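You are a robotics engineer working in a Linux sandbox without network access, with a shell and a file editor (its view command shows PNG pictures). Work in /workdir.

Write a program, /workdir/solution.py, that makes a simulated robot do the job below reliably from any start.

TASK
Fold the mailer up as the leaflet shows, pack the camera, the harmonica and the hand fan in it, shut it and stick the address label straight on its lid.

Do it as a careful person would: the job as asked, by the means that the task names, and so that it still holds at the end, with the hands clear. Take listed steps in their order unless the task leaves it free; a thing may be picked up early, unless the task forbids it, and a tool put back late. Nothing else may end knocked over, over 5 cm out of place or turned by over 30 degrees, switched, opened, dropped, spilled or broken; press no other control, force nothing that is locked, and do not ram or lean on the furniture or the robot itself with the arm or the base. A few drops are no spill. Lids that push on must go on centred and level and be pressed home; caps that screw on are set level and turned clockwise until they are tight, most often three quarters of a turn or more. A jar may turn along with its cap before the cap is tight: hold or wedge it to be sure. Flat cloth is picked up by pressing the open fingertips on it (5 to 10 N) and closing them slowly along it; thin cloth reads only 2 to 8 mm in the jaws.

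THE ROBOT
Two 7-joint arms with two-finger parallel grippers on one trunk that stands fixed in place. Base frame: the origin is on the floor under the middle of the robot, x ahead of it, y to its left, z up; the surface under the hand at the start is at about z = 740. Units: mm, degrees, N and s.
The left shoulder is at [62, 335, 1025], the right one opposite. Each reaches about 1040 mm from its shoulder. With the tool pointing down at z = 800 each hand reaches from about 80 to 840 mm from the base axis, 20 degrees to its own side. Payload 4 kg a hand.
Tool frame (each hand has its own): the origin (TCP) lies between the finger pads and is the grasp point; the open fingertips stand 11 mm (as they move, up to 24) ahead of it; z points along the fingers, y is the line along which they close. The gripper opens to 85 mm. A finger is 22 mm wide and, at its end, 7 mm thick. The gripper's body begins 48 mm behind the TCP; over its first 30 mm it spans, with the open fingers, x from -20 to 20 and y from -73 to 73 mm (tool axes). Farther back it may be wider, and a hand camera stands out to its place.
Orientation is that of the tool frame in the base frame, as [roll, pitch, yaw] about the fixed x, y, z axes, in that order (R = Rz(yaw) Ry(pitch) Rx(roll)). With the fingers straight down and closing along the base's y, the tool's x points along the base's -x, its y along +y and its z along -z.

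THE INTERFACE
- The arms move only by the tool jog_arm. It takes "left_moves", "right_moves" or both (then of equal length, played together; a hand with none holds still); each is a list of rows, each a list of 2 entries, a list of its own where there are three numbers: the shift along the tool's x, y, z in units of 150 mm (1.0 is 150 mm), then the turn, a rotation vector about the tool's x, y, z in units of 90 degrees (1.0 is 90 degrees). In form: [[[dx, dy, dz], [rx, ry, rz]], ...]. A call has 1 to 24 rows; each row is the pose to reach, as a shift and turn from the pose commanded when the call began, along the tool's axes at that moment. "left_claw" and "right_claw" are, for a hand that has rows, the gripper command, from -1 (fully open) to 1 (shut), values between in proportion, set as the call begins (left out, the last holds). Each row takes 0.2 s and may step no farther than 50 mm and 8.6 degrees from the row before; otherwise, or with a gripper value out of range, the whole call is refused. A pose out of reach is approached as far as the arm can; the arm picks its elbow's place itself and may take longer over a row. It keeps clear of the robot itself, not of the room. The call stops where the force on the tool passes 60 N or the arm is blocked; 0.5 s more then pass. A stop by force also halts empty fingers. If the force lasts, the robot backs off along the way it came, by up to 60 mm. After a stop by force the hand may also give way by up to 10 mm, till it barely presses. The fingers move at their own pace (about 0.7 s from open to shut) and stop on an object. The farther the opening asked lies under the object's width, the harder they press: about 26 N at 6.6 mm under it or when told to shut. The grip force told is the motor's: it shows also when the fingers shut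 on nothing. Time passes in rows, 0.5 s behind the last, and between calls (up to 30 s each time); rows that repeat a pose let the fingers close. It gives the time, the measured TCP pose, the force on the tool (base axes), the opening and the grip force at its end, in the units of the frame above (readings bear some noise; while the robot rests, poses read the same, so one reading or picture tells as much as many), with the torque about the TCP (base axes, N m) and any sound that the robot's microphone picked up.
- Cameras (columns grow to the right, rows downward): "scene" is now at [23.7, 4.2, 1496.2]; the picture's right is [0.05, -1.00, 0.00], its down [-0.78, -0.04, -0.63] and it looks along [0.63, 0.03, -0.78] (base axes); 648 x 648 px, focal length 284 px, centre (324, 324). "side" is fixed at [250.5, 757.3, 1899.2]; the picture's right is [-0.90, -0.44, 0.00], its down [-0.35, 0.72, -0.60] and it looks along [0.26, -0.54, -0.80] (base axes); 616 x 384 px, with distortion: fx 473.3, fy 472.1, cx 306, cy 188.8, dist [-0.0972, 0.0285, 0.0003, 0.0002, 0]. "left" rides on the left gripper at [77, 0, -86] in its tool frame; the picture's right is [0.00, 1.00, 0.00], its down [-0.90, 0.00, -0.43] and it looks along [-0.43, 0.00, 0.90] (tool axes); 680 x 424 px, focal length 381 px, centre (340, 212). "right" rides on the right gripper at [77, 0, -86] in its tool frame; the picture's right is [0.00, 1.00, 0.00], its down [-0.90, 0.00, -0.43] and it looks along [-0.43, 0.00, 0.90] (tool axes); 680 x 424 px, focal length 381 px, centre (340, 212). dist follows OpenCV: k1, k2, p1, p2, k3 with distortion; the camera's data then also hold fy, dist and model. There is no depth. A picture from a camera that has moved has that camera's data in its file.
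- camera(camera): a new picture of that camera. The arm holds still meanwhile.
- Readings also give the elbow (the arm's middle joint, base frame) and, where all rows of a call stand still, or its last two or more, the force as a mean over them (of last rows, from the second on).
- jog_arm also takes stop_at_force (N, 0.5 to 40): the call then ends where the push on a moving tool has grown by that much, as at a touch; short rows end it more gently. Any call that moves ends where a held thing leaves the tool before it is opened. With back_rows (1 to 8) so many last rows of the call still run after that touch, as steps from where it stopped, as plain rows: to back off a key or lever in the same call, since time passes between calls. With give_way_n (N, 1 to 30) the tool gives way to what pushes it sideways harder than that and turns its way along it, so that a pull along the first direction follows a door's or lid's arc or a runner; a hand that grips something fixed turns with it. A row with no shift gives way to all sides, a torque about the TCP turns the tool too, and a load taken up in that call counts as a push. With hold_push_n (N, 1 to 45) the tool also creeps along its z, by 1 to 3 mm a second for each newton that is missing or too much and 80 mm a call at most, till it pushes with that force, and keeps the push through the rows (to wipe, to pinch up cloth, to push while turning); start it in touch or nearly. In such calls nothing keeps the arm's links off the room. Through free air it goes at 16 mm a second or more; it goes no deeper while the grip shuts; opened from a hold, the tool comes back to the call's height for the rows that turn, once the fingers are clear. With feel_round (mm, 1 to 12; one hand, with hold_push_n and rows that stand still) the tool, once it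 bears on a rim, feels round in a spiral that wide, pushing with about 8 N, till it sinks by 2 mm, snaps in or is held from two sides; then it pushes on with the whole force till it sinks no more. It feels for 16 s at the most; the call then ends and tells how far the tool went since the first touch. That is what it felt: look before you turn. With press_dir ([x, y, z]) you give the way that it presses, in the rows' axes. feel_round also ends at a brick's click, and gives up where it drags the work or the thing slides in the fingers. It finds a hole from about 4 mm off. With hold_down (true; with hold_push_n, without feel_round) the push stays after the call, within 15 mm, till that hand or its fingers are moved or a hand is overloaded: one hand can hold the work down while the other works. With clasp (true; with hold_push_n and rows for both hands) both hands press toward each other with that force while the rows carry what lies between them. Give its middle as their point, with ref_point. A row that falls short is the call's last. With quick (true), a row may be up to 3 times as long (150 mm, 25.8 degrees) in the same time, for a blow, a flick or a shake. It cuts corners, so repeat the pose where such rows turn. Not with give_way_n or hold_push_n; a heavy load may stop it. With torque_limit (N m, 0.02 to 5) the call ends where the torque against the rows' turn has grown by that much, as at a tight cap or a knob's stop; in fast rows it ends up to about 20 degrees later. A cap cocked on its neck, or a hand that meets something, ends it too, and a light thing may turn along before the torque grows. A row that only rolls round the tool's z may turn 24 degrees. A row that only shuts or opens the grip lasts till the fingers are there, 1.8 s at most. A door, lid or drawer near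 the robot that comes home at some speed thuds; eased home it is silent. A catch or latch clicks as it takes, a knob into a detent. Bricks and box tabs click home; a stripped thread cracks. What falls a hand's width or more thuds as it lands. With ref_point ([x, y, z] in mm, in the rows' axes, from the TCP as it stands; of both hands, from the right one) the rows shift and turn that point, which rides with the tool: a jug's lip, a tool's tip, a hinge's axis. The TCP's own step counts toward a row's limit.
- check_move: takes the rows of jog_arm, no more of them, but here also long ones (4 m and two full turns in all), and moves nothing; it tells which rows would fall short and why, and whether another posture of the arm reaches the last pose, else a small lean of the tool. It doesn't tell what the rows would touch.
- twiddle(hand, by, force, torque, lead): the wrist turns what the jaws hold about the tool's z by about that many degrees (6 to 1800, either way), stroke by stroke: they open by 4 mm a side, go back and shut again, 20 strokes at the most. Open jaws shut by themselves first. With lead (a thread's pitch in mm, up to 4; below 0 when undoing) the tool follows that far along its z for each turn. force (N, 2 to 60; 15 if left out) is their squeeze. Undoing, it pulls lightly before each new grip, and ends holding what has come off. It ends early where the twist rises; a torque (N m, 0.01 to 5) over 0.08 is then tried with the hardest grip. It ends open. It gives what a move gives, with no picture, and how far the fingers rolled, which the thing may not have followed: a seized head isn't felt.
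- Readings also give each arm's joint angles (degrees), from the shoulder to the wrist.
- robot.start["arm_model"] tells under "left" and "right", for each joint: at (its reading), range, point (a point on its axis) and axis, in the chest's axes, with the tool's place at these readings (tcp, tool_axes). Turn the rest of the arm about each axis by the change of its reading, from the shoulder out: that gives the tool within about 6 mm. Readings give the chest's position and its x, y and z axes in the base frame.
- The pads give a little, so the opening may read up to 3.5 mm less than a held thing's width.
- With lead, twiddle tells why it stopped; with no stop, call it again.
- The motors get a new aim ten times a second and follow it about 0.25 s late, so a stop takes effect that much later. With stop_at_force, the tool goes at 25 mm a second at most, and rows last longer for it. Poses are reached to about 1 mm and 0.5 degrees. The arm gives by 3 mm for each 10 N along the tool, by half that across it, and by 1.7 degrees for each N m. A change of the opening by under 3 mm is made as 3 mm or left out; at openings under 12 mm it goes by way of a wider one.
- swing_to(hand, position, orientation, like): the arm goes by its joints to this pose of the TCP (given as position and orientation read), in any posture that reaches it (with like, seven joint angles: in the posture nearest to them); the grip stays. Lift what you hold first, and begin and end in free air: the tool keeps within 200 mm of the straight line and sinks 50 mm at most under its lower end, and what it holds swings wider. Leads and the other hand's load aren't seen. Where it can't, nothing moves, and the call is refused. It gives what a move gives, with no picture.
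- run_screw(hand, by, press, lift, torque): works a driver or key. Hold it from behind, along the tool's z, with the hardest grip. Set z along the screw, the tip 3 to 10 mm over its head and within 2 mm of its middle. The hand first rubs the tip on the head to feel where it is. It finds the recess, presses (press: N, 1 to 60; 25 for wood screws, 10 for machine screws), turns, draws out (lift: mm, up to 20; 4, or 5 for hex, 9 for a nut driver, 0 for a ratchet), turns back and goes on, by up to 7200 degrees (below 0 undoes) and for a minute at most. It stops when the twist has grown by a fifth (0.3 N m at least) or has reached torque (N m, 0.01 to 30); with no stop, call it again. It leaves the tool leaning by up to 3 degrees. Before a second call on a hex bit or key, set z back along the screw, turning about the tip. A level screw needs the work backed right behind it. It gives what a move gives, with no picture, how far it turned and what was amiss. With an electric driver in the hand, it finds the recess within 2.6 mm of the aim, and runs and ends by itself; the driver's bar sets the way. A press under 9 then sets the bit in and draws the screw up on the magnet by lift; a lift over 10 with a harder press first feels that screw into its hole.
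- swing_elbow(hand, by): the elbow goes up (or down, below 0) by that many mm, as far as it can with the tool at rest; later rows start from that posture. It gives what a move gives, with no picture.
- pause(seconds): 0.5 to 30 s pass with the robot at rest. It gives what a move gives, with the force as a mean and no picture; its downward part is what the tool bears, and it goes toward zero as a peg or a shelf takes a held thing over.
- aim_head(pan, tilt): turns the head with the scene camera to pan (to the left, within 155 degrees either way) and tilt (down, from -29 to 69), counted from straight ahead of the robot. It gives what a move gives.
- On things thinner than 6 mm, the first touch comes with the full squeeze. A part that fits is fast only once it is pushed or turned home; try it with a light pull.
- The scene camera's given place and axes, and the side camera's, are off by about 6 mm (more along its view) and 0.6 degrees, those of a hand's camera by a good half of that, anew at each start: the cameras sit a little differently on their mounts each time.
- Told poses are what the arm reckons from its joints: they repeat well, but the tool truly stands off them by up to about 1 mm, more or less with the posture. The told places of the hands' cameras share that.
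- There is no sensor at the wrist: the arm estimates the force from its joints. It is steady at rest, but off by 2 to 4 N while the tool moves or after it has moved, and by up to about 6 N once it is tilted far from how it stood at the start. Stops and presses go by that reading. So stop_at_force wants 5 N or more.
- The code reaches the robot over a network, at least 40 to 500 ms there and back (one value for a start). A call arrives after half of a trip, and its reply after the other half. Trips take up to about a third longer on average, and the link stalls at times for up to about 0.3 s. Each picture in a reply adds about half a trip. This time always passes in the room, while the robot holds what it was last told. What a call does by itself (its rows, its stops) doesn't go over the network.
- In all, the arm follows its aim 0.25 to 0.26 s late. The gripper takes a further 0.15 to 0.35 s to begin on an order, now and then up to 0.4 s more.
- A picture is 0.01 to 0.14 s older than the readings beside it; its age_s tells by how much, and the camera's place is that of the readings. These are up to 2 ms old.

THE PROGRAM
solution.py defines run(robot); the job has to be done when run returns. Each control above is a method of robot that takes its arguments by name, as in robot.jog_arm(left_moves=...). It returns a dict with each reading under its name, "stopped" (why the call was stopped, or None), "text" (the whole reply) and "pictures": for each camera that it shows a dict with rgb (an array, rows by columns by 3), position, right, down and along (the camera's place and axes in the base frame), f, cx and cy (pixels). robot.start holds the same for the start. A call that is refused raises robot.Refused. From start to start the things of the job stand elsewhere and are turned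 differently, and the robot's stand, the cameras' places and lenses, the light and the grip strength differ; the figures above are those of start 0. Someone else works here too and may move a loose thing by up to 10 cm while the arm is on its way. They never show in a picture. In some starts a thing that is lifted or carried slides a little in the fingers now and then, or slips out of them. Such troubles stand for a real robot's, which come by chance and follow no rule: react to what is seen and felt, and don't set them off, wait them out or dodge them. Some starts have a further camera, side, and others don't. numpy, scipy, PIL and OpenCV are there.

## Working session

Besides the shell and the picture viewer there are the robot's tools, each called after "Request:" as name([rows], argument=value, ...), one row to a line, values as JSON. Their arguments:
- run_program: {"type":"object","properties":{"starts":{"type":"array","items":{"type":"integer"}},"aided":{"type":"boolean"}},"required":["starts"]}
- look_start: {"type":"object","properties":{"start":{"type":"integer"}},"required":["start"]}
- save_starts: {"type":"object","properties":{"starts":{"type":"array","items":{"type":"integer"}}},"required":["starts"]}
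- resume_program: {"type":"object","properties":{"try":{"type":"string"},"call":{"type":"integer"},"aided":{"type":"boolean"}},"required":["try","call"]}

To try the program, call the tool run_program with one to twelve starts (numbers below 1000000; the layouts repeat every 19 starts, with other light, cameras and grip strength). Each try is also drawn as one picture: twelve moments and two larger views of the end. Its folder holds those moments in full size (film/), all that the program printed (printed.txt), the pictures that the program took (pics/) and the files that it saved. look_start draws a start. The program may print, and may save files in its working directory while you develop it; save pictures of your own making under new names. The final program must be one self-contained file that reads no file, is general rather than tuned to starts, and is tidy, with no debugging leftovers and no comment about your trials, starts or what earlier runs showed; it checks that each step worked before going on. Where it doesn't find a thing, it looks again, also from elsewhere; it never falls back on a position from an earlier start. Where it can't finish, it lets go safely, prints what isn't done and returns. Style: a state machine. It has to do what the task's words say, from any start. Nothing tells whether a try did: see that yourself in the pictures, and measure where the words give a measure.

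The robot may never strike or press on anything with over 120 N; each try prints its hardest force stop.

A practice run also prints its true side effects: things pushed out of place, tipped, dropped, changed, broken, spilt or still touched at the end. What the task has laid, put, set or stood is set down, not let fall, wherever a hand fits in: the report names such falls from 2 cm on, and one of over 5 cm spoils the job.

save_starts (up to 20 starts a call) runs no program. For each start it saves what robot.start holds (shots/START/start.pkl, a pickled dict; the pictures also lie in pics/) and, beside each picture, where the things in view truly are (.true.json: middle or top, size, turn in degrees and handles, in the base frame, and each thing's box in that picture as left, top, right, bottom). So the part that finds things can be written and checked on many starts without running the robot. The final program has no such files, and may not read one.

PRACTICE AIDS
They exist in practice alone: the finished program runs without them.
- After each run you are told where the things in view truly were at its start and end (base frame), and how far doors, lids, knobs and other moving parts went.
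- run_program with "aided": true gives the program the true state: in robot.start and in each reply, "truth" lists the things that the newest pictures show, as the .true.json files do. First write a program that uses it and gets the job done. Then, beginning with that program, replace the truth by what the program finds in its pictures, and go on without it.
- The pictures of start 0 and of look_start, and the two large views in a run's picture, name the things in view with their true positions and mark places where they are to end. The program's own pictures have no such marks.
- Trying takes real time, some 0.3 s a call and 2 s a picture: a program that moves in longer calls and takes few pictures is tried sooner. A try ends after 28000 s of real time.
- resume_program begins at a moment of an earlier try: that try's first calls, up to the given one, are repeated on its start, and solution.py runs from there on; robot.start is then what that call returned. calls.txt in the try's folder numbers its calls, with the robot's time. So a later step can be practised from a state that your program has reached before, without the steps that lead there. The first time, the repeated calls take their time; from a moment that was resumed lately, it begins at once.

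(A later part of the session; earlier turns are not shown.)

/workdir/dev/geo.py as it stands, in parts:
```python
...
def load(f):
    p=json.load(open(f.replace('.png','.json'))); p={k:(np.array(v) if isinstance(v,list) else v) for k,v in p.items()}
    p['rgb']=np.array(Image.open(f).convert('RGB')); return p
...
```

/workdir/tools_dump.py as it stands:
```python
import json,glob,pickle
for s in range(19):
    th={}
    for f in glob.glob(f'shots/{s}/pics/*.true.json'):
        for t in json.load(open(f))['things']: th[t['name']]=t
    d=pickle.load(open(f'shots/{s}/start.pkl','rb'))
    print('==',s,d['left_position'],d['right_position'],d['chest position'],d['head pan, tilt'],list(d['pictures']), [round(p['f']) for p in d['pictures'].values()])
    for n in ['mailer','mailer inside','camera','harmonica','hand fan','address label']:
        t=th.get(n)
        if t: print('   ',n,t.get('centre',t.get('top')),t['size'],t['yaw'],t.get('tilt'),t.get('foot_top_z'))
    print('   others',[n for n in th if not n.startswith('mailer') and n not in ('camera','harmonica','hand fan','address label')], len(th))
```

View /workdir/start0/pics/000_scene.png

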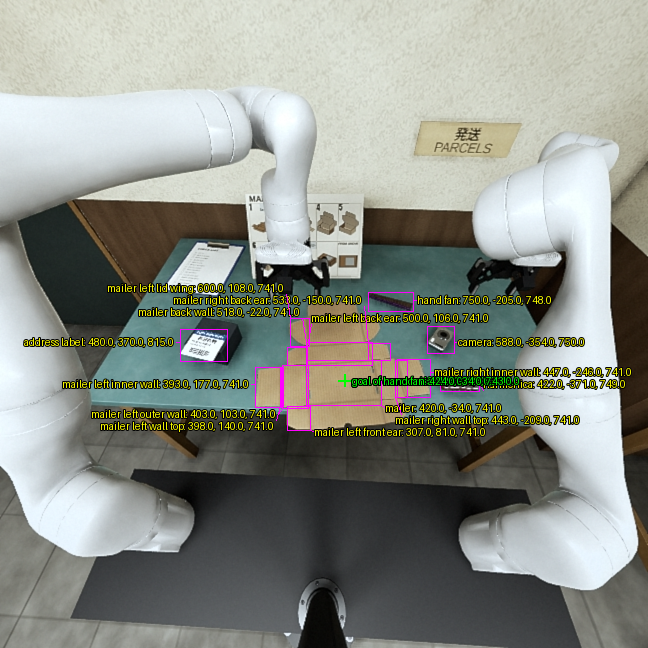

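```bash
cd /workdir && ls v && cat dev/kin.py && cat dev/geo.py && cat dev/lay.py && cat dev/mont.py && python3 tools_dump.py 2>/dev/null | head -80
```

```text
a.png
all_scene.png
b.png
c.png
import pickle,numpy as np,math
from scipy.spatial.transform import Rotation as Rot
AM=pickle.load(open('/workdir/shots/0/start.pkl','rb'))['arm_model']
def rod(a,t):
    K=np.array([[0,-a[2],a[1]],[a[2],0,-a[0]],[-a[1],a[0],0]]); return np.eye(3)+math.sin(t)*K+(1-math.cos(t))*K@K
class Arm:
    def __init__(s,h):
        m=AM[h]; s.h=h; s.at=np.radians(m['at']); s.lo,s.hi=np.radians(m['range']).T
        s.pt=np.array(m['point'])+[0,0,1025]; s.ax=np.array(m['axis']); s.ax/=np.linalg.norm(s.ax,axis=1)[:,None]
        s.tcp=np.array(m['tcp'])+[0,0,1025]; s.R0=np.array(m['tool_axes']).T
    def fk(s,q):
        R=np.eye(3); t=np.zeros(3); P=[];A=[]
        for i in range(7):
            P.append(R@s.pt[i]+t); A.append(R@s.ax[i])
            Ri=rod(s.ax[i],q[i]-s.at[i]); t=t+R@(s.pt[i]-Ri@s.pt[i]); R=R@Ri
        return R@s.tcp+t,R@s.R0,np.array(P),np.array(A)
    def ik(s,p,R,q,it=60):
        q=q.copy()
        for _ in range(it):
            x,Rx,P,A=s.fk(q)
            e=np.r_[(p-x)/300,Rot.from_matrix(R@Rx.T).as_rotvec()]
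            J=np.vstack([np.cross(A,x-P).T/300,A.T])
            m=np.radians(20); g=np.maximum(0,s.lo+m-q)-np.maximum(0,q-s.hi+m)
            if np.linalg.norm(e)<1e-3 and _>3: break
            Jp=J.T@np.linalg.inv(J@J.T+1e-3*np.eye(6))
            dq=Jp@e+(np.eye(7)-Jp@J)@g*0.3
            dq*=min(1,0.2/np.abs(dq).max()); q=np.clip(q+dq,s.lo,s.hi)
        return q,np.linalg.norm(e)*300
if __name__=='__main__':
    a=Arm('right'); x,R,P,A=a.fk(np.radians([39.8, 48.2, 52.1, 117.8, -57.4, 44.3, -123.6])); print(x,P[3])
    print(np.linalg.norm(P[3]-P[1]),np.linalg.norm(P[5]-P[3]),np.linalg.norm(x-P[5]))
import json,glob,numpy as np,cv2
from PIL import Image
names={}
for s in range(19):
    for f in glob.glob(f'shots/{s}/pics/*.true.json'):
        th={t['name']:t for t in json.load(open(f))['things']}
        if 'mailer' not in th: continue
        m=th['mailer']
        ax=[np.array(t['axis'][:2])*(1 if 'left' in n else -1) for n,t in th.items() if 'axis' in t and ('left' in n or 'right' in n)]
        a=np.radians(m['yaw']+90); U=np.array([np.cos(a),np.sin(a)]); V=np.array([-U[1],U[0]]); c=np.array(m['centre'][:2])
        for n,t in th.items():
            if 'pivot' in t:
                g=lambda p:[(np.array(p[:2])-c)@U,(np.array(p[:2])-c)@V]
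                names.setdefault(n,[]).append(g(t['pivot'])+g(t['centre'])+(g(t['handles'][0]) if 'handles' in t else [0,0]))
for n,v in sorted(names.items()): print(n,len(v),np.round(np.mean(v,0),1))
def load(f):
    p=json.load(open(f.replace('.png','.json'))); p={k:(np.array(v) if isinstance(v,list) else v) for k,v in p.items()}
    p['rgb']=np.array(Image.open(f).convert('RGB')); return p
def rect(p,c,yaw,z=743,k=3):
    a=np.radians(yaw+90); U=np.array([np.cos(a),np.sin(a),0]); V=np.array([-U[1],U[0],0])
    uu,vv=np.meshgrid(340-np.arange(490*k)/k,270-np.arange(540*k)/k,indexing='ij')
    P=np.array([c[0],c[1],z])+uu[...,None]*U+vv[...,None]*V-p['position']
    d=P@p['along']; x=p['cx']+p['f']*(P@p['right'])/d-.5; y=p['cy']+p['f']*(P@p['down'])/d-.5
    im=cv2.remap(p['rgb'],x.astype('f4'),y.astype('f4'),cv2.INTER_CUBIC)
    for u in range(-150,341,50):
        cv2.line(im,(0,(340-u)*k),(20,(340-u)*k),(255,255,0)); cv2.putText(im,str(u),(22,(340-u)*k+4),0,.5,(255,255,0))
    return im
Image.fromarray(rect(load('runs/002_start0/pics/019_left.png'),[420,-34],-82.7)).save('v/a.png')
import pickle,numpy as np,cv2
from PIL import Image
k=0.3
W=Image.new('RGB',(4*420,5*270))
for s in range(19):
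    p=pickle.load(open(f'shots/{s}/start.pkl','rb'))['pictures']['scene']
    xx,yy=np.meshgrid(1100-np.arange(270)/k,700-np.arange(420)/k,indexing='ij')
    P=np.stack([xx,yy,np.full_like(xx,740)],-1)-p['position']
    d=P@p['along']; x=p['cx']+p['f']*(P@p['right'])/d-.5; y=p['cy']+p['f']*(P@p['down'])/d-.5
    im=cv2.remap(p['rgb'],x.astype('f4'),y.astype('f4'),cv2.INTER_LINEAR)
    for X in (300,500,700,900): cv2.line(im,(0,int((1100-X)*k)),(420,int((1100-X)*k)),(255,255,0) if X==500 else (120,120,120))
    for Y in (-250,0,250): cv2.line(im,(int((700-Y)*k),0),(int((700-Y)*k),270),(255,255,0) if Y==0 else (120,120,120))
    cv2.putText(im,str(s),(5,20),0,.7,(255,0,0),2)
    W.paste(Image.fromarray(im),((s%4)*420,(s//4)*270))
W.save('v/a.png')
import sys
from PIL import Image, ImageDraw
def mont(files,out,cols=2,scale=1.0,flip=False):
    ims=[Image.open(f).convert('RGB') for f in files]
    if flip: ims=[m.rotate(180) for m in ims]
    w=int(max(m.width for m in ims)*scale); h=int(max(m.height for m in ims)*scale)
    W=Image.new('RGB',(w*cols,h*((len(ims)+cols-1)//cols)))
    for i,(m,f) in enumerate(zip(ims,files)):
        m=m.resize((int(m.width*scale),int(m.height*scale)),Image.LANCZOS); ImageDraw.Draw(m).text((3,3),f.split('/')[-1],fill=(255,255,0))
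        W.paste(m,((i%cols)*w,(i//cols)*h))
    W.save(out)
if __name__=='__main__':
    mont(sys.argv[5:],sys.argv[1],int(sys.argv[2]),float(sys.argv[3]),sys.argv[4]=='1')
== 0 [451.9, 84.9, 1062.3] [564.5, -399.0, 988.5] [-0.1, -0.2, 1025.0] [3.1, 50.9] ['scene', 'right', 'left', 'side'] [284, 381, 381, 473]
    mailer [420.0, -34.0, 741.0] [206.0, 128.0, 3.0] -83.0 0 [740.0, 743.0]
    mailer inside [424.0, -34.0, 743.0] [162.0, 101.0] -83.0 None None
    camera [588.0, -354.0, 750.0] [92.0, 54.0, 20.0] -36.0 0 [740.0, 760.0]
    harmonica [422.0, -371.0, 749.0] [102.0, 28.0, 19.0] 90.0 0 [740.0, 759.0]
    hand fan [750.0, -205.0, 748.0] [160.0, 26.0, 17.0] -110.0 0 [740.0, 757.0]
    address label [480.0, 370.0, 815.0] [100.0, 90.0, 0.0] -102.0 0 [814.0, 816.0]
   others [] 16
== 1 [375.2, -30.5, 1000.8] [494.7, -560.5, 1001.8] [-0.1, -0.0, 1024.8] [-8.3, 52.6] ['scene', 'right', 'left', 'side'] [320, 381, 381, 406]
    mailer [404.0, -94.0, 741.0] [206.0, 128.0, 3.0] -72.0 0 [740.0, 743.0]
    mailer inside [408.0, -93.0, 743.0] [162.0, 101.0] -72.0 None None
    camera [464.0, -458.0, 750.0] [92.0, 54.0, 20.0] 7.0 0 [740.0, 760.0]
    harmonica [351.0, -401.0, 749.0] [102.0, 28.0, 19.0] -138.0 0 [740.0, 759.0]
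    hand fan [656.0, -388.0, 748.0] [160.0, 26.0, 17.0] -165.0 0 [740.0, 757.0]
    address label [597.0, 216.0, 815.0] [100.0, 90.0, 0.0] -79.0 0 [814.0, 816.0]
   others [] 16
== 2 [529.8, 120.5, 1023.2] [446.8, -308.6, 1078.5] [0.0, -0.0, 1024.8] [-7.6, 60.2] ['scene', 'right', 'left', 'side'] [319, 381, 381, 416]
    mailer [373.0, -15.0, 741.0] [206.0, 128.0, 3.0] -89.0 0 [740.0, 743.0]
    mailer inside [377.0, -15.0, 743.0] [162.0, 101.0] -89.0 None None
    camera [422.0, -415.0, 750.0] [92.0, 54.0, 20.0] -77.0 0 [740.0, 760.0]
    harmonica [704.0, -291.0, 749.0] [102.0, 28.0, 19.0] 48.0 0 [740.0, 759.0]
    hand fan [559.0, -345.0, 748.0] [160.0, 26.0, 17.0] -129.0 0 [740.0, 757.0]
    address label [595.0, 304.0, 815.0] [100.0, 90.0, 0.0] -86.0 0 [814.0, 816.0]
   others ['label feeder'] 16
== 3 [542.8, 18.7, 1070.9] [550.2, -420.4, 991.2] [0.0, -0.1, 1024.9] [-4.9, 55.4] ['scene', 'right', 'left', 'side'] [335, 381, 381, 443]
    mailer [524.0, -70.0, 741.0] [206.0, 128.0, 3.0] -113.0 0 [740.0, 743.0]
    mailer inside [528.0, -72.0, 743.0] [162.0, 101.0] -113.0 None None
    camera [361.0, -322.0, 750.0] [92.0, 54.0, 20.0] 7.0 0 [740.0, 760.0]
    harmonica [659.0, -388.0, 749.0] [102.0, 28.0, 19.0] 107.0 0 [740.0, 759.0]
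    hand fan [545.0, -408.0, 748.0] [160.0, 26.0, 17.0] -126.0 0 [740.0, 757.0]
    address label [560.0, 243.0, 815.0] [100.0, 90.0, 0.0] -72.0 0 [814.0, 816.0]
   others [] 16
== 4 [375.6, 20.5, 1055.5] [499.2, -473.8, 1079.6] [-0.0, 0.1, 1024.8] [-10.0, 51.3] ['scene', 'right', 'left', 'side'] [281, 381, 381, 384]
    mailer [546.0, -128.0, 741.0] [206.0, 128.0, 3.0] -42.0 0 [740.0, 743.0]
    mailer inside [548.0, -125.0, 743.0] [162.0, 101.0] -42.0 None None
    camera [398.0, -498.0, 750.0] [92.0, 54.0, 20.0] -142.0 0 [740.0, 760.0]
    harmonica [504.0, -377.0, 749.0] [102.0, 28.0, 19.0] -69.0 0 [740.0, 759.0]
    hand fan [638.0, -416.0, 748.0] [160.0, 26.0, 17.0] 122.0 0 [740.0, 757.0]
    address label [385.0, 234.0, 815.0] [100.0, 90.0, 0.0] -102.0 0 [814.0, 816.0]
   others ['label feeder'] 16
== 5 [511.6, 183.9, 986.4] [469.0, -274.9, 1060.8] [0.2, -0.1, 1024.9] [4.6, 58.5] ['scene', 'right', 'left', 'side'] [242, 381, 381, 353]
    mailer [393.0, 14.0, 741.0] [206.0, 128.0, 3.0] -79.0 0 [740.0, 743.0]
    mailer inside [397.0, 15.0, 743.0] [162.0, 101.0] -79.0 None None
    camera [378.0, -306.0, 750.0] [92.0, 54.0, 20.0] -161.0 0 [740.0, 760.0]
    harmonica [539.0, -393.0, 749.0] [102.0, 28.0, 19.0] -64.0 0 [740.0, 759.0]
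    hand fan [581.0, -215.0, 748.0] [160.0, 26.0, 17.0] -141.0 0 [740.0, 757.0]
    address label [535.0, 439.0, 815.0] [100.0, 90.0, 0.0] -100.0 0 [814.0, 816.0]
   others ['label feeder'] 16
== 6 [376.6, 9.1, 992.8] [533.3, -530.4, 987.5] [0.1, -0.1, 1024.7] [-15.5, 51.1] ['scene', 'right', 'left', 'side'] [253, 381, 381, 473]
    mailer [564.0, -92.0, 741.0] [206.0, 128.0, 3.0] -84.0 0 [740.0, 743.0]
    mailer inside [568.0, -92.0, 743.0] [162.0, 101.0] -84.0 None None
    camera [448.0, -330.0, 750.0] [92.0, 54.0, 20.0] -33.0 0 [740.0, 760.0]
    harmonica [701.0, -403.0, 749.0] [102.0, 28.0, 19.0] -85.0 0 [740.0, 759.0]
    hand fan [527.0, -522.0, 748.0] [160.0, 26.0, 17.0] -108.0 0 [740.0, 757.0]
    address label [676.0, 193.0, 815.0] [100.0, 90.0, 0.0] -89.0 0 [814.0, 816.0]
   others [] 16
== 7 [510.4, 186.5, 1033.8] [491.3, -230.1, 1038.4] [0.2, -0.0, 1024.9] [3.6, 68.8] ['scene', 'right', 'left', 'side'] [264, 381, 381, 412]
    mailer [448.0, 117.0, 741.0] [206.0, 128.0, 3.0] -150.0 0 [740.0, 743.0]
    mailer inside [450.0, 113.0, 743.0] [162.0, 101.0] -150.0 None None
    camera [310.0, -281.0, 750.0] [92.0, 54.0, 20.0] 32.0 0 [740.0, 760.0]
    harmonica [423.0, -309.0, 749.0] [102.0, 28.0, 19.0] -123.0 0 [740.0, 759.0]
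    hand fan [588.0, -410.0, 748.0] [160.0, 26.0, 17.0] 93.0 0 [740.0, 757.0]
    address label [444.0, 424.0, 815.0] [100.0, 90.0, 0.0] -84.0 0 [814.0, 816.0]
   others [] 16
== 8 [538.2, 77.1, 1008.9] [555.6, -436.6, 1022.4] [-0.0, 0.0, 1024.8] [-1.3, 58.4] ['scene', 'right', 'left', 'side'] [332, 381, 381, 384]
    mailer [397.0, -11.0, 741.0] [206.0, 128.0, 3.0] -65.0 0 [740.0, 743.0]
    mailer inside [401.0, -9.0, 743.0] [162.0, 101.0] -65.0 None None
    camera [352.0, -453.0, 750.0] [92.0, 54.0, 20.0] -124.0 0 [740.0, 760.0]
    harmonica [587.0, -250.0, 749.0] [102.0, 28.0, 19.0] -118.0 0 [740.0, 759.0]
    hand fan [596.0, -421.0, 748.0] [160.0, 26.0, 17.0] 126.0 0 [740.0, 757.0]
    address label [353.0, 381.0, 815.0] [100.0, 90.0, 0.0] -118.0 0 [814.0, 816.0]
   others [] 16
== 9 [530.2, 118.5, 996.3] [451.4, -303.0, 1031.0] [0.0, -0.1, 1024.9] [0.0, 63.1] ['scene', 'right', 'left', 'side'] [296, 381, 381, 326]
    mailer [411.0, 51.0, 741.0] [206.0, 128.0, 3.0] -120.0 0 [740.0, 743.0]
    mailer inside [415.0, 49.0, 743.0] [162.0, 101.0] -120.0 None None
    camera [404.0, -245.0, 750.0] [92.0, 54.0, 20.0] 15.0 0 [740.0, 760.0]
    harmonica [358.0, -389.0, 749.0] [102.0, 28.0, 19.0] -28.0 0 [740.0, 759.0]
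    hand fan [677.0, -355.0, 748.0] [160.0, 26.0, 17.0] 20.0 0 [740.0, 757.0]
    address label [401.0, 359.0, 815.0] [100.0, 90.0, 0.0] -80.0 0 [814.0, 816.0]
   others [] 16
```

```bash
cd /workdir && python3 -c "
import json
t=json.load(open('shots/0/pics/000_scene.true.json'))
print(type(t))
for x in (t if isinstance(t,list) else t.get('things',t)): print(x)
"
```

```text
<class 'dict'>
{'name': 'mailer', 'centre': [420.0, -34.0, 741.0], 'size': [206.0, 128.0, 3.0], 'yaw': -83.0, 'tilt': 0, 'foot_top_z': [740.0, 743.0], 'box': [306, 360, 381, 405]}
{'name': 'camera', 'centre': [588.0, -354.0, 750.0], 'size': [92.0, 54.0, 20.0], 'yaw': -36.0, 'tilt': 0, 'foot_top_z': [740.0, 760.0], 'box': [427, 326, 454, 353]}
{'name': 'mailer inside', 'top': [424.0, -34.0, 743.0], 'size': [162.0, 101.0], 'yaw': -83.0}
{'name': 'harmonica', 'centre': [422.0, -371.0, 749.0], 'size': [102.0, 28.0, 19.0], 'yaw': 90.0, 'tilt': 0, 'foot_top_z': [740.0, 759.0], 'box': [440, 379, 479, 391]}
{'name': 'hand fan', 'centre': [750.0, -205.0, 748.0], 'size': [160.0, 26.0, 17.0], 'yaw': -110.0, 'tilt': 0, 'foot_top_z': [740.0, 757.0], 'box': [368, 292, 413, 311]}
{'name': 'address label', 'centre': [480.0, 370.0, 815.0], 'size': [100.0, 90.0, 0.0], 'yaw': -102.0, 'tilt': 0, 'foot_top_z': [814.0, 816.0], 'box': [180, 329, 227, 361]}
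{'name': 'mailer right inner wall', 'centre': [447.0, -246.0, 741.0], 'handles': [[451.0, -272.0, 741.0]], 'moves': 'turns', 'axis': [-0.99, -0.13, 0.0], 'pivot': [443.0, -212.0, 741.0], 'now': 0.0, 'shut_open': [90.0, 0.0], 'box': [397, 359, 430, 397]}
{'name': 'mailer left outer wall', 'centre': [403.0, 103.0, 741.0], 'moves': 'turns', 'axis': [0.99, 0.13, 0.0], 'pivot': [407.0, 68.0, 741.0], 'now': 0.0, 'shut_open': [90.0, 0.0], 'box': [282, 365, 308, 408]}
{'name': 'mailer left back ear', 'centre': [500.0, 106.0, 741.0], 'handles': [[493.0, 128.0, 741.0]], 'moves': 'turns', 'axis': [0.99, 0.13, 0.0], 'pivot': [506.0, 78.0, 741.0], 'now': 0.0, 'shut_open': [90.0, 0.0], 'box': [287, 347, 307, 365]}
{'name': 'mailer left wall top', 'centre': [398.0, 140.0, 741.0], 'moves': 'turns', 'axis': [0.99, 0.13, 0.0], 'pivot': [398.0, 137.0, 741.0], 'now': 0.0, 'shut_open': [90.0, 0.0], 'box': [280, 367, 283, 406]}
{'name': 'mailer right wall top', 'centre': [443.0, -209.0, 741.0], 'moves': 'turns', 'axis': [-0.99, -0.13, 0.0], 'pivot': [442.0, -205.0, 741.0], 'now': 0.0, 'shut_open': [90.0, 0.0], 'box': [395, 360, 407, 397]}
{'name': 'mailer left inner wall', 'centre': [393.0, 177.0, 741.0], 'handles': [[390.0, 203.0, 741.0]], 'moves': 'turns', 'axis': [0.99, 0.13, 0.0], 'pivot': [397.0, 143.0, 741.0], 'now': 0.0, 'shut_open': [90.0, 0.0], 'box': [255, 367, 281, 407]}
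{'name': 'mailer back wall', 'centre': [518.0, -22.0, 741.0], 'moves': 'turns', 'axis': [0.13, -0.99, 0.0], 'pivot': [484.0, -26.0, 741.0], 'now': -0.0, 'shut_open': [90.0, 0.0], 'box': [306, 342, 372, 365]}
{'name': 'mailer left front ear', 'centre': [307.0, 81.0, 741.0], 'handles': [[308.0, 104.0, 741.0]], 'moves': 'turns', 'axis': [0.99, 0.13, 0.0], 'pivot': [309.0, 52.0, 741.0], 'now': -0.0, 'shut_open': [90.0, 0.0], 'box': [287, 406, 310, 430]}
{'name': 'mailer right back ear', 'centre': [533.0, -150.0, 741.0], 'handles': [[532.0, -173.0, 741.0]], 'moves': 'turns', 'axis': [-0.99, -0.13, 0.0], 'pivot': [531.0, -121.0, 741.0], 'now': 0.0, 'shut_open': [90.0, 0.0], 'box': [368, 343, 390, 360]}
{'name': 'mailer left lid wing', 'centre': [600.0, 108.0, 741.0], 'handles': [[609.0, 135.0, 741.0]], 'moves': 'turns', 'axis': [0.99, 0.13, 0.0], 'pivot': [601.0, 82.0, 741.0], 'now': 0.0, 'shut_open': [90.0, 0.0], 'box': [290, 318, 309, 346]}
```

```bash
cd /workdir && ls runs/002_start0/pics | head -60; ls runs/002_start0; cat runs/012_start13/printed.txt | head -70
```

```text
000_left.json
000_left.png
000_right.json
000_right.png
000_scene.json
000_scene.png
000_side.json
000_side.png
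002_left.json
002_left.png
004_left.json
004_left.png
007_left.json
007_left.png
009_left.json
009_left.png
012_left.json
012_left.png
014_left.json
014_left.png
016_left.json
016_left.png
019_left.json
019_left.png
021_left.json
021_left.png
024_left.json
024_left.png
026_left.json
026_left.png
027_scene.json
027_scene.png
calls.txt
film
film.png
pics
printed.txt
solution.py
box (505.27272727272725-29.09090909090909j) -0.35107937482732626
SHORT left 10.0 ]
pressL t 10.3 | l [536.9, -1.8, 763.1] [-134.7, -3.3, 178.2] F[-5.0, 5.7, 19.5] w0.0 | r [364.9, -90.4, 739.0] [173.1, 34.5, 177.3] F[-0.9, 0.7, 1.1] w0.0
at 110 t15 M[514.0, -31.0, 741.0] y-89.0 t0 fwall=97 FL [-1.  2. 17.] FR [-3.  2.  3.]
      [-3.4, 1.8, 3.2] [-1.7  1.1  1.8]
rel t17 M[514.0, -31.0, 741.0] y-89.0 t0 fwall=50 FL [-1.  2. 17.] FR [-2.  1.  2.]
at 130 t21 M[514.0, -31.0, 741.0] y-89.0 t0 fwall=119 FL [-1.  3. 17.] FR [-3. -0.  4.]
      [-2.6, -0.2, 3.5] [-0.2  0.2  1.6]
rel t24 M[514.0, -31.0, 741.0] y-89.0 t0 fwall=63 FL [-1.  3. 17.] FR [-2.  2.  2.]
at 145 t28 Lfear=-1 M[514.0, -31.0, 741.0] y-89.0 t0 Rfear=-1 fwall=135 FL [-0.  2. 17.] FR [-3.  2.  4.]
      [-3.4, 1.9, 4.5] [0.1 0.2 2.3]
rel t31 Lfear=-1 M[514.0, -31.0, 741.0] y-89.0 t0 Rfear=-1 fwall=73 FL [-0.  3. 17.] FR [-1.  2.  2.]
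SHORT right 8.5 ]
SHORT right 6.6 ]
at 160 t36 Lfear=-28 M[514.0, -31.0, 741.0] y-88.0 t0 Rfear=-28 fwall=147 FL [-0.  3. 17.] FR [-5. -1. 14.]
      [-5.2, -0.6, 14.4] [0.  0.4 6.6]
rel t39 Lfear=-10 M[514.0, -31.0, 741.0] y-88.0 t0 Rfear=-10 fwall=81 FL [-0.  3. 17.] FR [-2.  1.  1.]
SHORT right 13.1 ]
SHORT right 7.0 ]
at 170 t44 Lfear=-71 M[514.0, -31.0, 741.0] y-88.0 t0 Rfear=-71 fwall=159 FL [-0.  2. 17.] FR [-2.  0. 14.]
      [-1.8, 0.3, 13.8] [1.4 0.5 6.8]
rel t47 Lfear=-34 M[514.0, -31.0, 741.0] y-88.0 t0 Rfear=-34 fwall=88 FL [-0.  2. 17.] FR [-0.  0.  2.]
SHORT right 11.0 ]
SHORT right 11.0 ]
at 177 t52 Lfear=-78 M[514.0, -31.0, 741.0] y-88.0 t0 Rfear=-78 fwall=161 FL [ 0.  2. 16.] FR [-6. -3. 23.]
      [-5.9, -3.3, 23.3] [-0.4  0.3 11. ]
rel t56 Lfear=-40 M[514.0, -31.0, 741.0] y-88.0 t0 Rfear=-40 fwall=93 FL [-0.  3. 17.] FR [-2.  1.  1.]
30s t87 Lfear=-40 M[514.0, -31.0, 741.0] y-88.0 t0 Rfear=-40 fwall=93 FL [-0.  3. 17.] FR [-2.  1.  2.]
rev 70 t93 Lfear=-40 M[511.0, -30.0, 744.0] y-90.0 t2 Rfear=-31 bwall=2 fwall=64 FL [-4.  5. 20.] FR [4. 2. 6.]
      [3.6, 1.8, 5.7] [2.8 0.9 3.4]
rel t95 Lfear=-39 M[511.0, -30.0, 741.0] y-90.0 t0 Rfear=-31 fwall=77 FL [-4.  5. 18.] FR [0. 1. 1.]
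SHORT right 7.0 ]
SHORT right 6.7 ]
rev 45 t98 Lfear=-33 M[504.0, -32.0, 745.0] y-90.0 t3 Rfear=-28 Rout=1 bwall=4 fwall=44 FL [-9.  6. 23.] FR [ 4. -2. 13.]
      [3.7, -1.7, 13.0] [ 2.5 -0.5  6.3]
rel t101 Lfear=-31 M[505.0, -32.0, 741.0] y-90.0 t0 Rfear=-31 fwall=73 FL [-8.  5. 21.] FR [-1.  2.  3.]
rev 20 t105 Lfear=-20 M[496.0, -33.0, 744.0] y-90.0 t3 Rfear=-23 Rout=1 bwall=3 fwall=21 FL [-11.   3.  23.] FR [-2.  1. 11.]
      [-2.5, 1.4, 10.9] [0.2 0.7 5.1]
rel t108 Lfear=-21 M[498.0, -33.0, 741.0] y-90.0 t0 Rfear=-31 fwall=59 FL [-8.  2. 20.] FR [-1.  1.  3.]
rev 5 t112 M[493.0, -33.0, 742.0] y-90.0 t1 Rfear=-24 fwall=8 FL [-12.   2.  20.] FR [-1.  1.  6.]
      [-0.9, 1.0, 6.4] [-1.   0.9  2.6]
rel t116 M[495.0, -33.0, 741.0] y-90.0 t0 Rfear=-32 fwall=37 FL [-10.   2.  19.] FR [1. 1. 1.]
```

View /workdir/v/a.png

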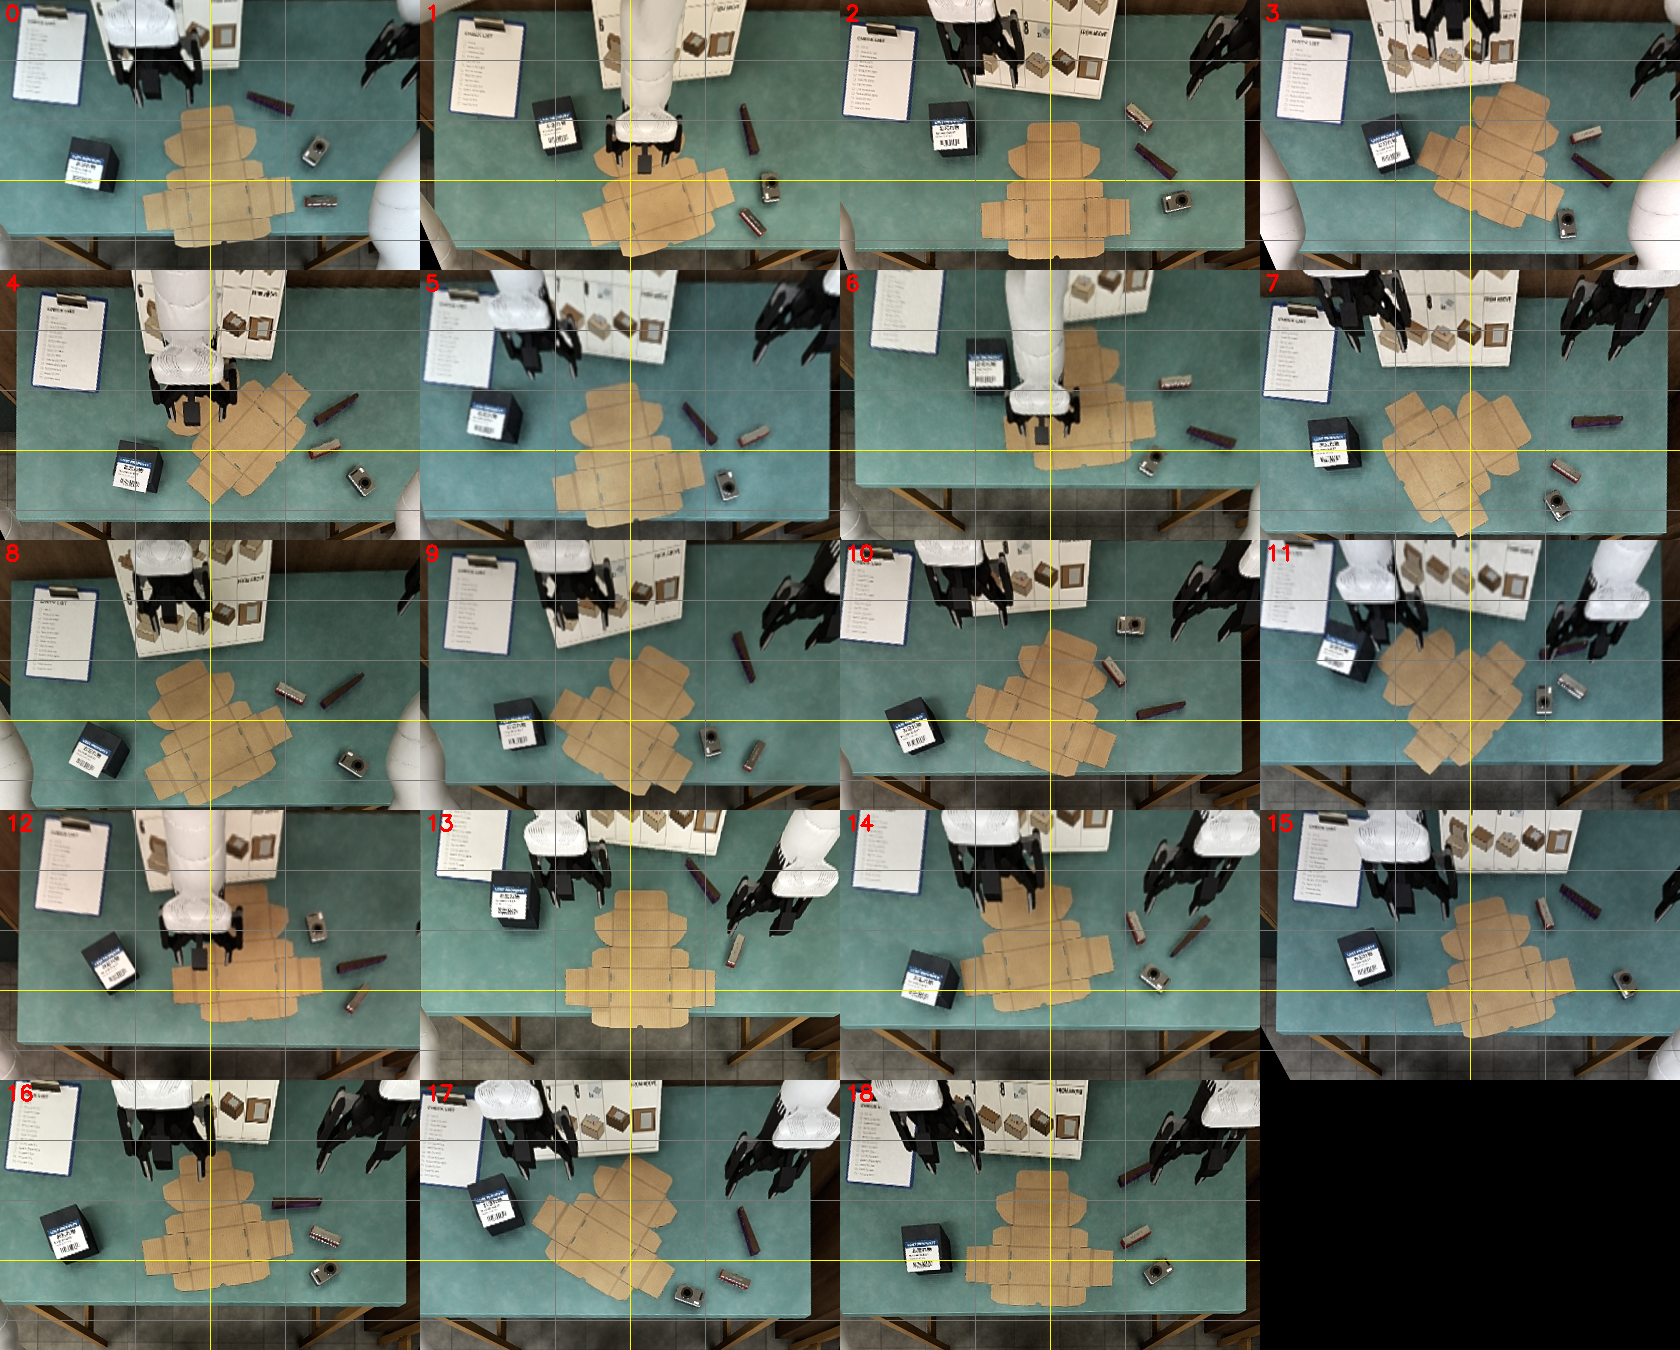

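```bash
cd /workdir && python3 -c "
import pickle,numpy as np
s=pickle.load(open('shots/0/start.pkl','rb'))
for h in ('left','right'):
    m=s['arm_model'][h]
    for k,v in m.items(): print(h,k,v)
print(s.keys())
print(s['text'][:1500])
for i in range(19):
    s=pickle.load(open(f'shots/{i}/start.pkl','rb')); print(i,s['left_joint angles'],s['right_joint angles'])
"; python3 dev/mont.py v/b.png 2 1.0 0 shots/0/pics/000_side.png shots/0/pics/000_left.png shots/4/pics/000_side.png shots/13/pics/000_side.png
```

```text
left at [17.69, 22.74, -21.9, 76.71, 8.38, 82.12, 140.82]
left range [[-175.0, 175.0], [-126.0, 126.0], [-175.0, 175.0], [2.0, 145.0], [-175.0, 175.0], [-117.0, 117.0], [-175.0, 175.0]]
left point [[60.0, 330.0, -128.4], [61.6, 335.1, 0.0], [141.0, 316.5, 194.0], [214.6, 286.8, 389.0], [370.8, 151.4, 361.4], [452.0, 84.9, 346.9], [451.9, 84.8, 179.4]]
left axis [[0.0, 0.0, -1.0], [0.3039, 0.9527, 0.0], [0.3682, -0.1175, 0.9223], [0.6097, 0.7794, -0.1442], [0.7678, -0.6259, -0.1369], [0.6319, 0.7751, 0.0002], [0.0003, 0.0, -1.0]]
left slides [False, False, False, False, False, False, False]
left tcp [452.0, 84.8, 37.4]
left tool_axes [[-1.0, 0.0002, -0.0003], [0.0002, 1.0, 0.0], [0.0003, 0.0, -1.0]]
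right at [27.11, 41.51, 67.2, 78.94, -37.94, 83.76, -141.56]
right range [[-175.0, 175.0], [-126.0, 126.0], [-175.0, 175.0], [2.0, 145.0], [-175.0, 175.0], [-117.0, 117.0], [-175.0, 175.0]]
right point [[60.0, -330.0, -128.4], [62.5, -334.8, 0.0], [189.5, -276.9, 157.5], [316.4, -209.2, 311.2], [481.5, -333.7, 284.7], [564.2, -399.0, 273.2], [564.3, -398.9, 105.7]]
right axis [[0.0, 0.0, 1.0], [-0.4557, 0.8901, 0.0], [-0.59, -0.302, -0.7488], [0.4379, 0.6595, -0.611], [-0.7789, 0.6177, 0.1084], [0.6214, 0.7835, 0.0002], [-0.0003, -0.0001, 1.0]]
right slides [False, False, False, False, False, False, False]
right tcp [564.4, -398.8, -36.3]
right tool_axes [[-1.0, -0.0005, -0.0003], [-0.0005, 1.0, 0.0001], [0.0003, 0.0001, -1.0]]
dict_keys(['stopped', 'text', 't', 'left_position', 'left_orientation', 'left_contact_force', 'left_moment', 'left_grip_width', 'left_gripper_force', 'left_joint angles', 'left_elbow', 'right_position', 'right_orientation', 'right_contact_force', 'right_moment', 'right_grip_width', 'right_gripper_force', 'right_joint angles', 'right_elbow', 'chest position', 'chest axes', 'head pan, tilt', 'pictures', 'arm_model'])
t: 0.0
left_position: [451.9, 84.9, 1062.3]
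left_orientation: [180.0, 0.0, -180.0]
left_contact_force: [0.0, 0.0, 0.0]
left_moment: [0.0, 0.0, 0.0]
left_grip_width: 85.3
left_gripper_force: 0.1
left_joint angles: [17.7, 22.7, -21.9, 76.7, 8.4, 82.1, 140.8]
left_elbow: [215.1, 287.0, 1414.0]
right_position: [564.5, -399.0, 988.5]
right_orientation: [180.0, 0.0, 180.0]
right_contact_force: [0.0, 0.0, 0.0]
right_moment: [0.0, 0.0, 0.0]
right_grip_width: 85.3
right_gripper_force: 0.2
right_joint angles: [27.1, 41.5, 67.2, 78.9, -37.9, 83.8, -141.6]
right_elbow: [316.0, -208.7, 1335.9]
chest position: [-0.1, -0.2, 1025.0]
chest axes: [[1.0, 0.0, 0.0], [0.0, 1.0, 0.0], [0.0, 0.0, 1.0]]
head pan, tilt: [3.1, 50.9]
0 [17.7, 22.7, -21.9, 76.7, 8.4, 82.1, 140.8] [27.1, 41.5, 67.2, 78.9, -37.9, 83.8, -141.6]
1 [46.6, 25.3, -3.2, 82.4, 1.4, 72.3, 130.1] [-8.6, 28.5, 31.5, 80.3, -15.0, 75.3, -139.2]
2 [7.9, 32.2, -28.9, 70.9, 15.2, 80.6, 144.6] [-48.1, 32.8, -86.3, 87.1, 32.6, 90.4, 142.8]
3 [25.5, 39.6, -18.5, 46.4, 11.7, 95.3, 141.1] [25.8, 40.2, 68.1, 81.0, -37.2, 83.1, -138.5]
4 [42.5, 18.5, -2.6, 82.4, 0.8, 79.1, 135.0] [17.8, 27.7, 60.5, 76.2, -23.9, 89.3, -140.1]
5 [-5.3, 30.0, -37.1, 84.1, 18.5, 72.0, 146.2] [-38.9, 33.9, -79.8, 85.6, 33.3, 87.9, 139.8]
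6 [42.1, 22.0, -4.4, 89.1, 1.7, 68.8, 133.2] [-2.9, 32.7, 34.9, 77.3, -18.7, 75.7, -141.7]
7 [-12.2, 31.6, -51.2, 78.0, 24.3, 81.7, 142.0] [-23.6, 30.1, -59.8, 83.3, 26.0, 81.5, 143.4]
8 [12.8, 36.6, -29.4, 66.2, 17.2, 81.3, 140.1] [21.8, 38.6, 65.7, 75.0, -34.7, 87.4, -140.0]
9 [5.5, 34.3, -33.3, 74.0, 18.5, 77.0, 141.6] [-46.5, 39.0, -88.5, 93.3, 39.1, 86.4, 135.6]
10 [5.8, 30.1, -27.6, 73.6, 13.6, 79.6, 147.2] [-42.8, 34.2, -83.1, 87.1, 33.9, 88.5, 140.2]
11 [1.4, 31.0, -32.0, 79.6, 16.5, 74.0, 145.8] [-24.2, 32.8, -60.0, 89.0, 29.2, 75.1, 140.5]
12 [43.4, 19.9, -2.7, 82.8, 0.9, 77.3, 133.8] [22.0, 14.7, 53.6, 92.6, -12.0, 78.8, -146.9]
13 [6.2, 34.1, -32.8, 72.7, 18.1, 78.3, 141.9] [-27.8, 26.9, -54.4, 93.0, 22.8, 72.0, 149.2]
14 [18.1, 22.9, -21.1, 78.5, 8.2, 80.1, 140.9] [-24.3, 27.2, -53.5, 88.7, 22.4, 75.4, 148.1]
15 [18.1, 22.2, -21.2, 74.5, 7.9, 84.8, 141.5] [28.6, 19.2, 59.5, 87.2, -16.6, 82.8, -148.6]
16 [21.4, 23.9, -19.7, 70.8, 7.9, 86.5, 140.0] [-32.0, 31.9, -72.5, 81.0, 30.2, 88.6, 141.5]
17 [-16.5, 37.1, -63.0, 79.4, 32.7, 82.9, 134.5] [-25.5, 27.1, -53.8, 90.3, 22.5, 74.1, 148.4]
18 [-9.0, 26.5, -39.4, 79.9, 16.7, 79.4, 149.6] [-34.3, 36.7, -77.7, 87.0, 35.9, 85.0, 135.9]
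```

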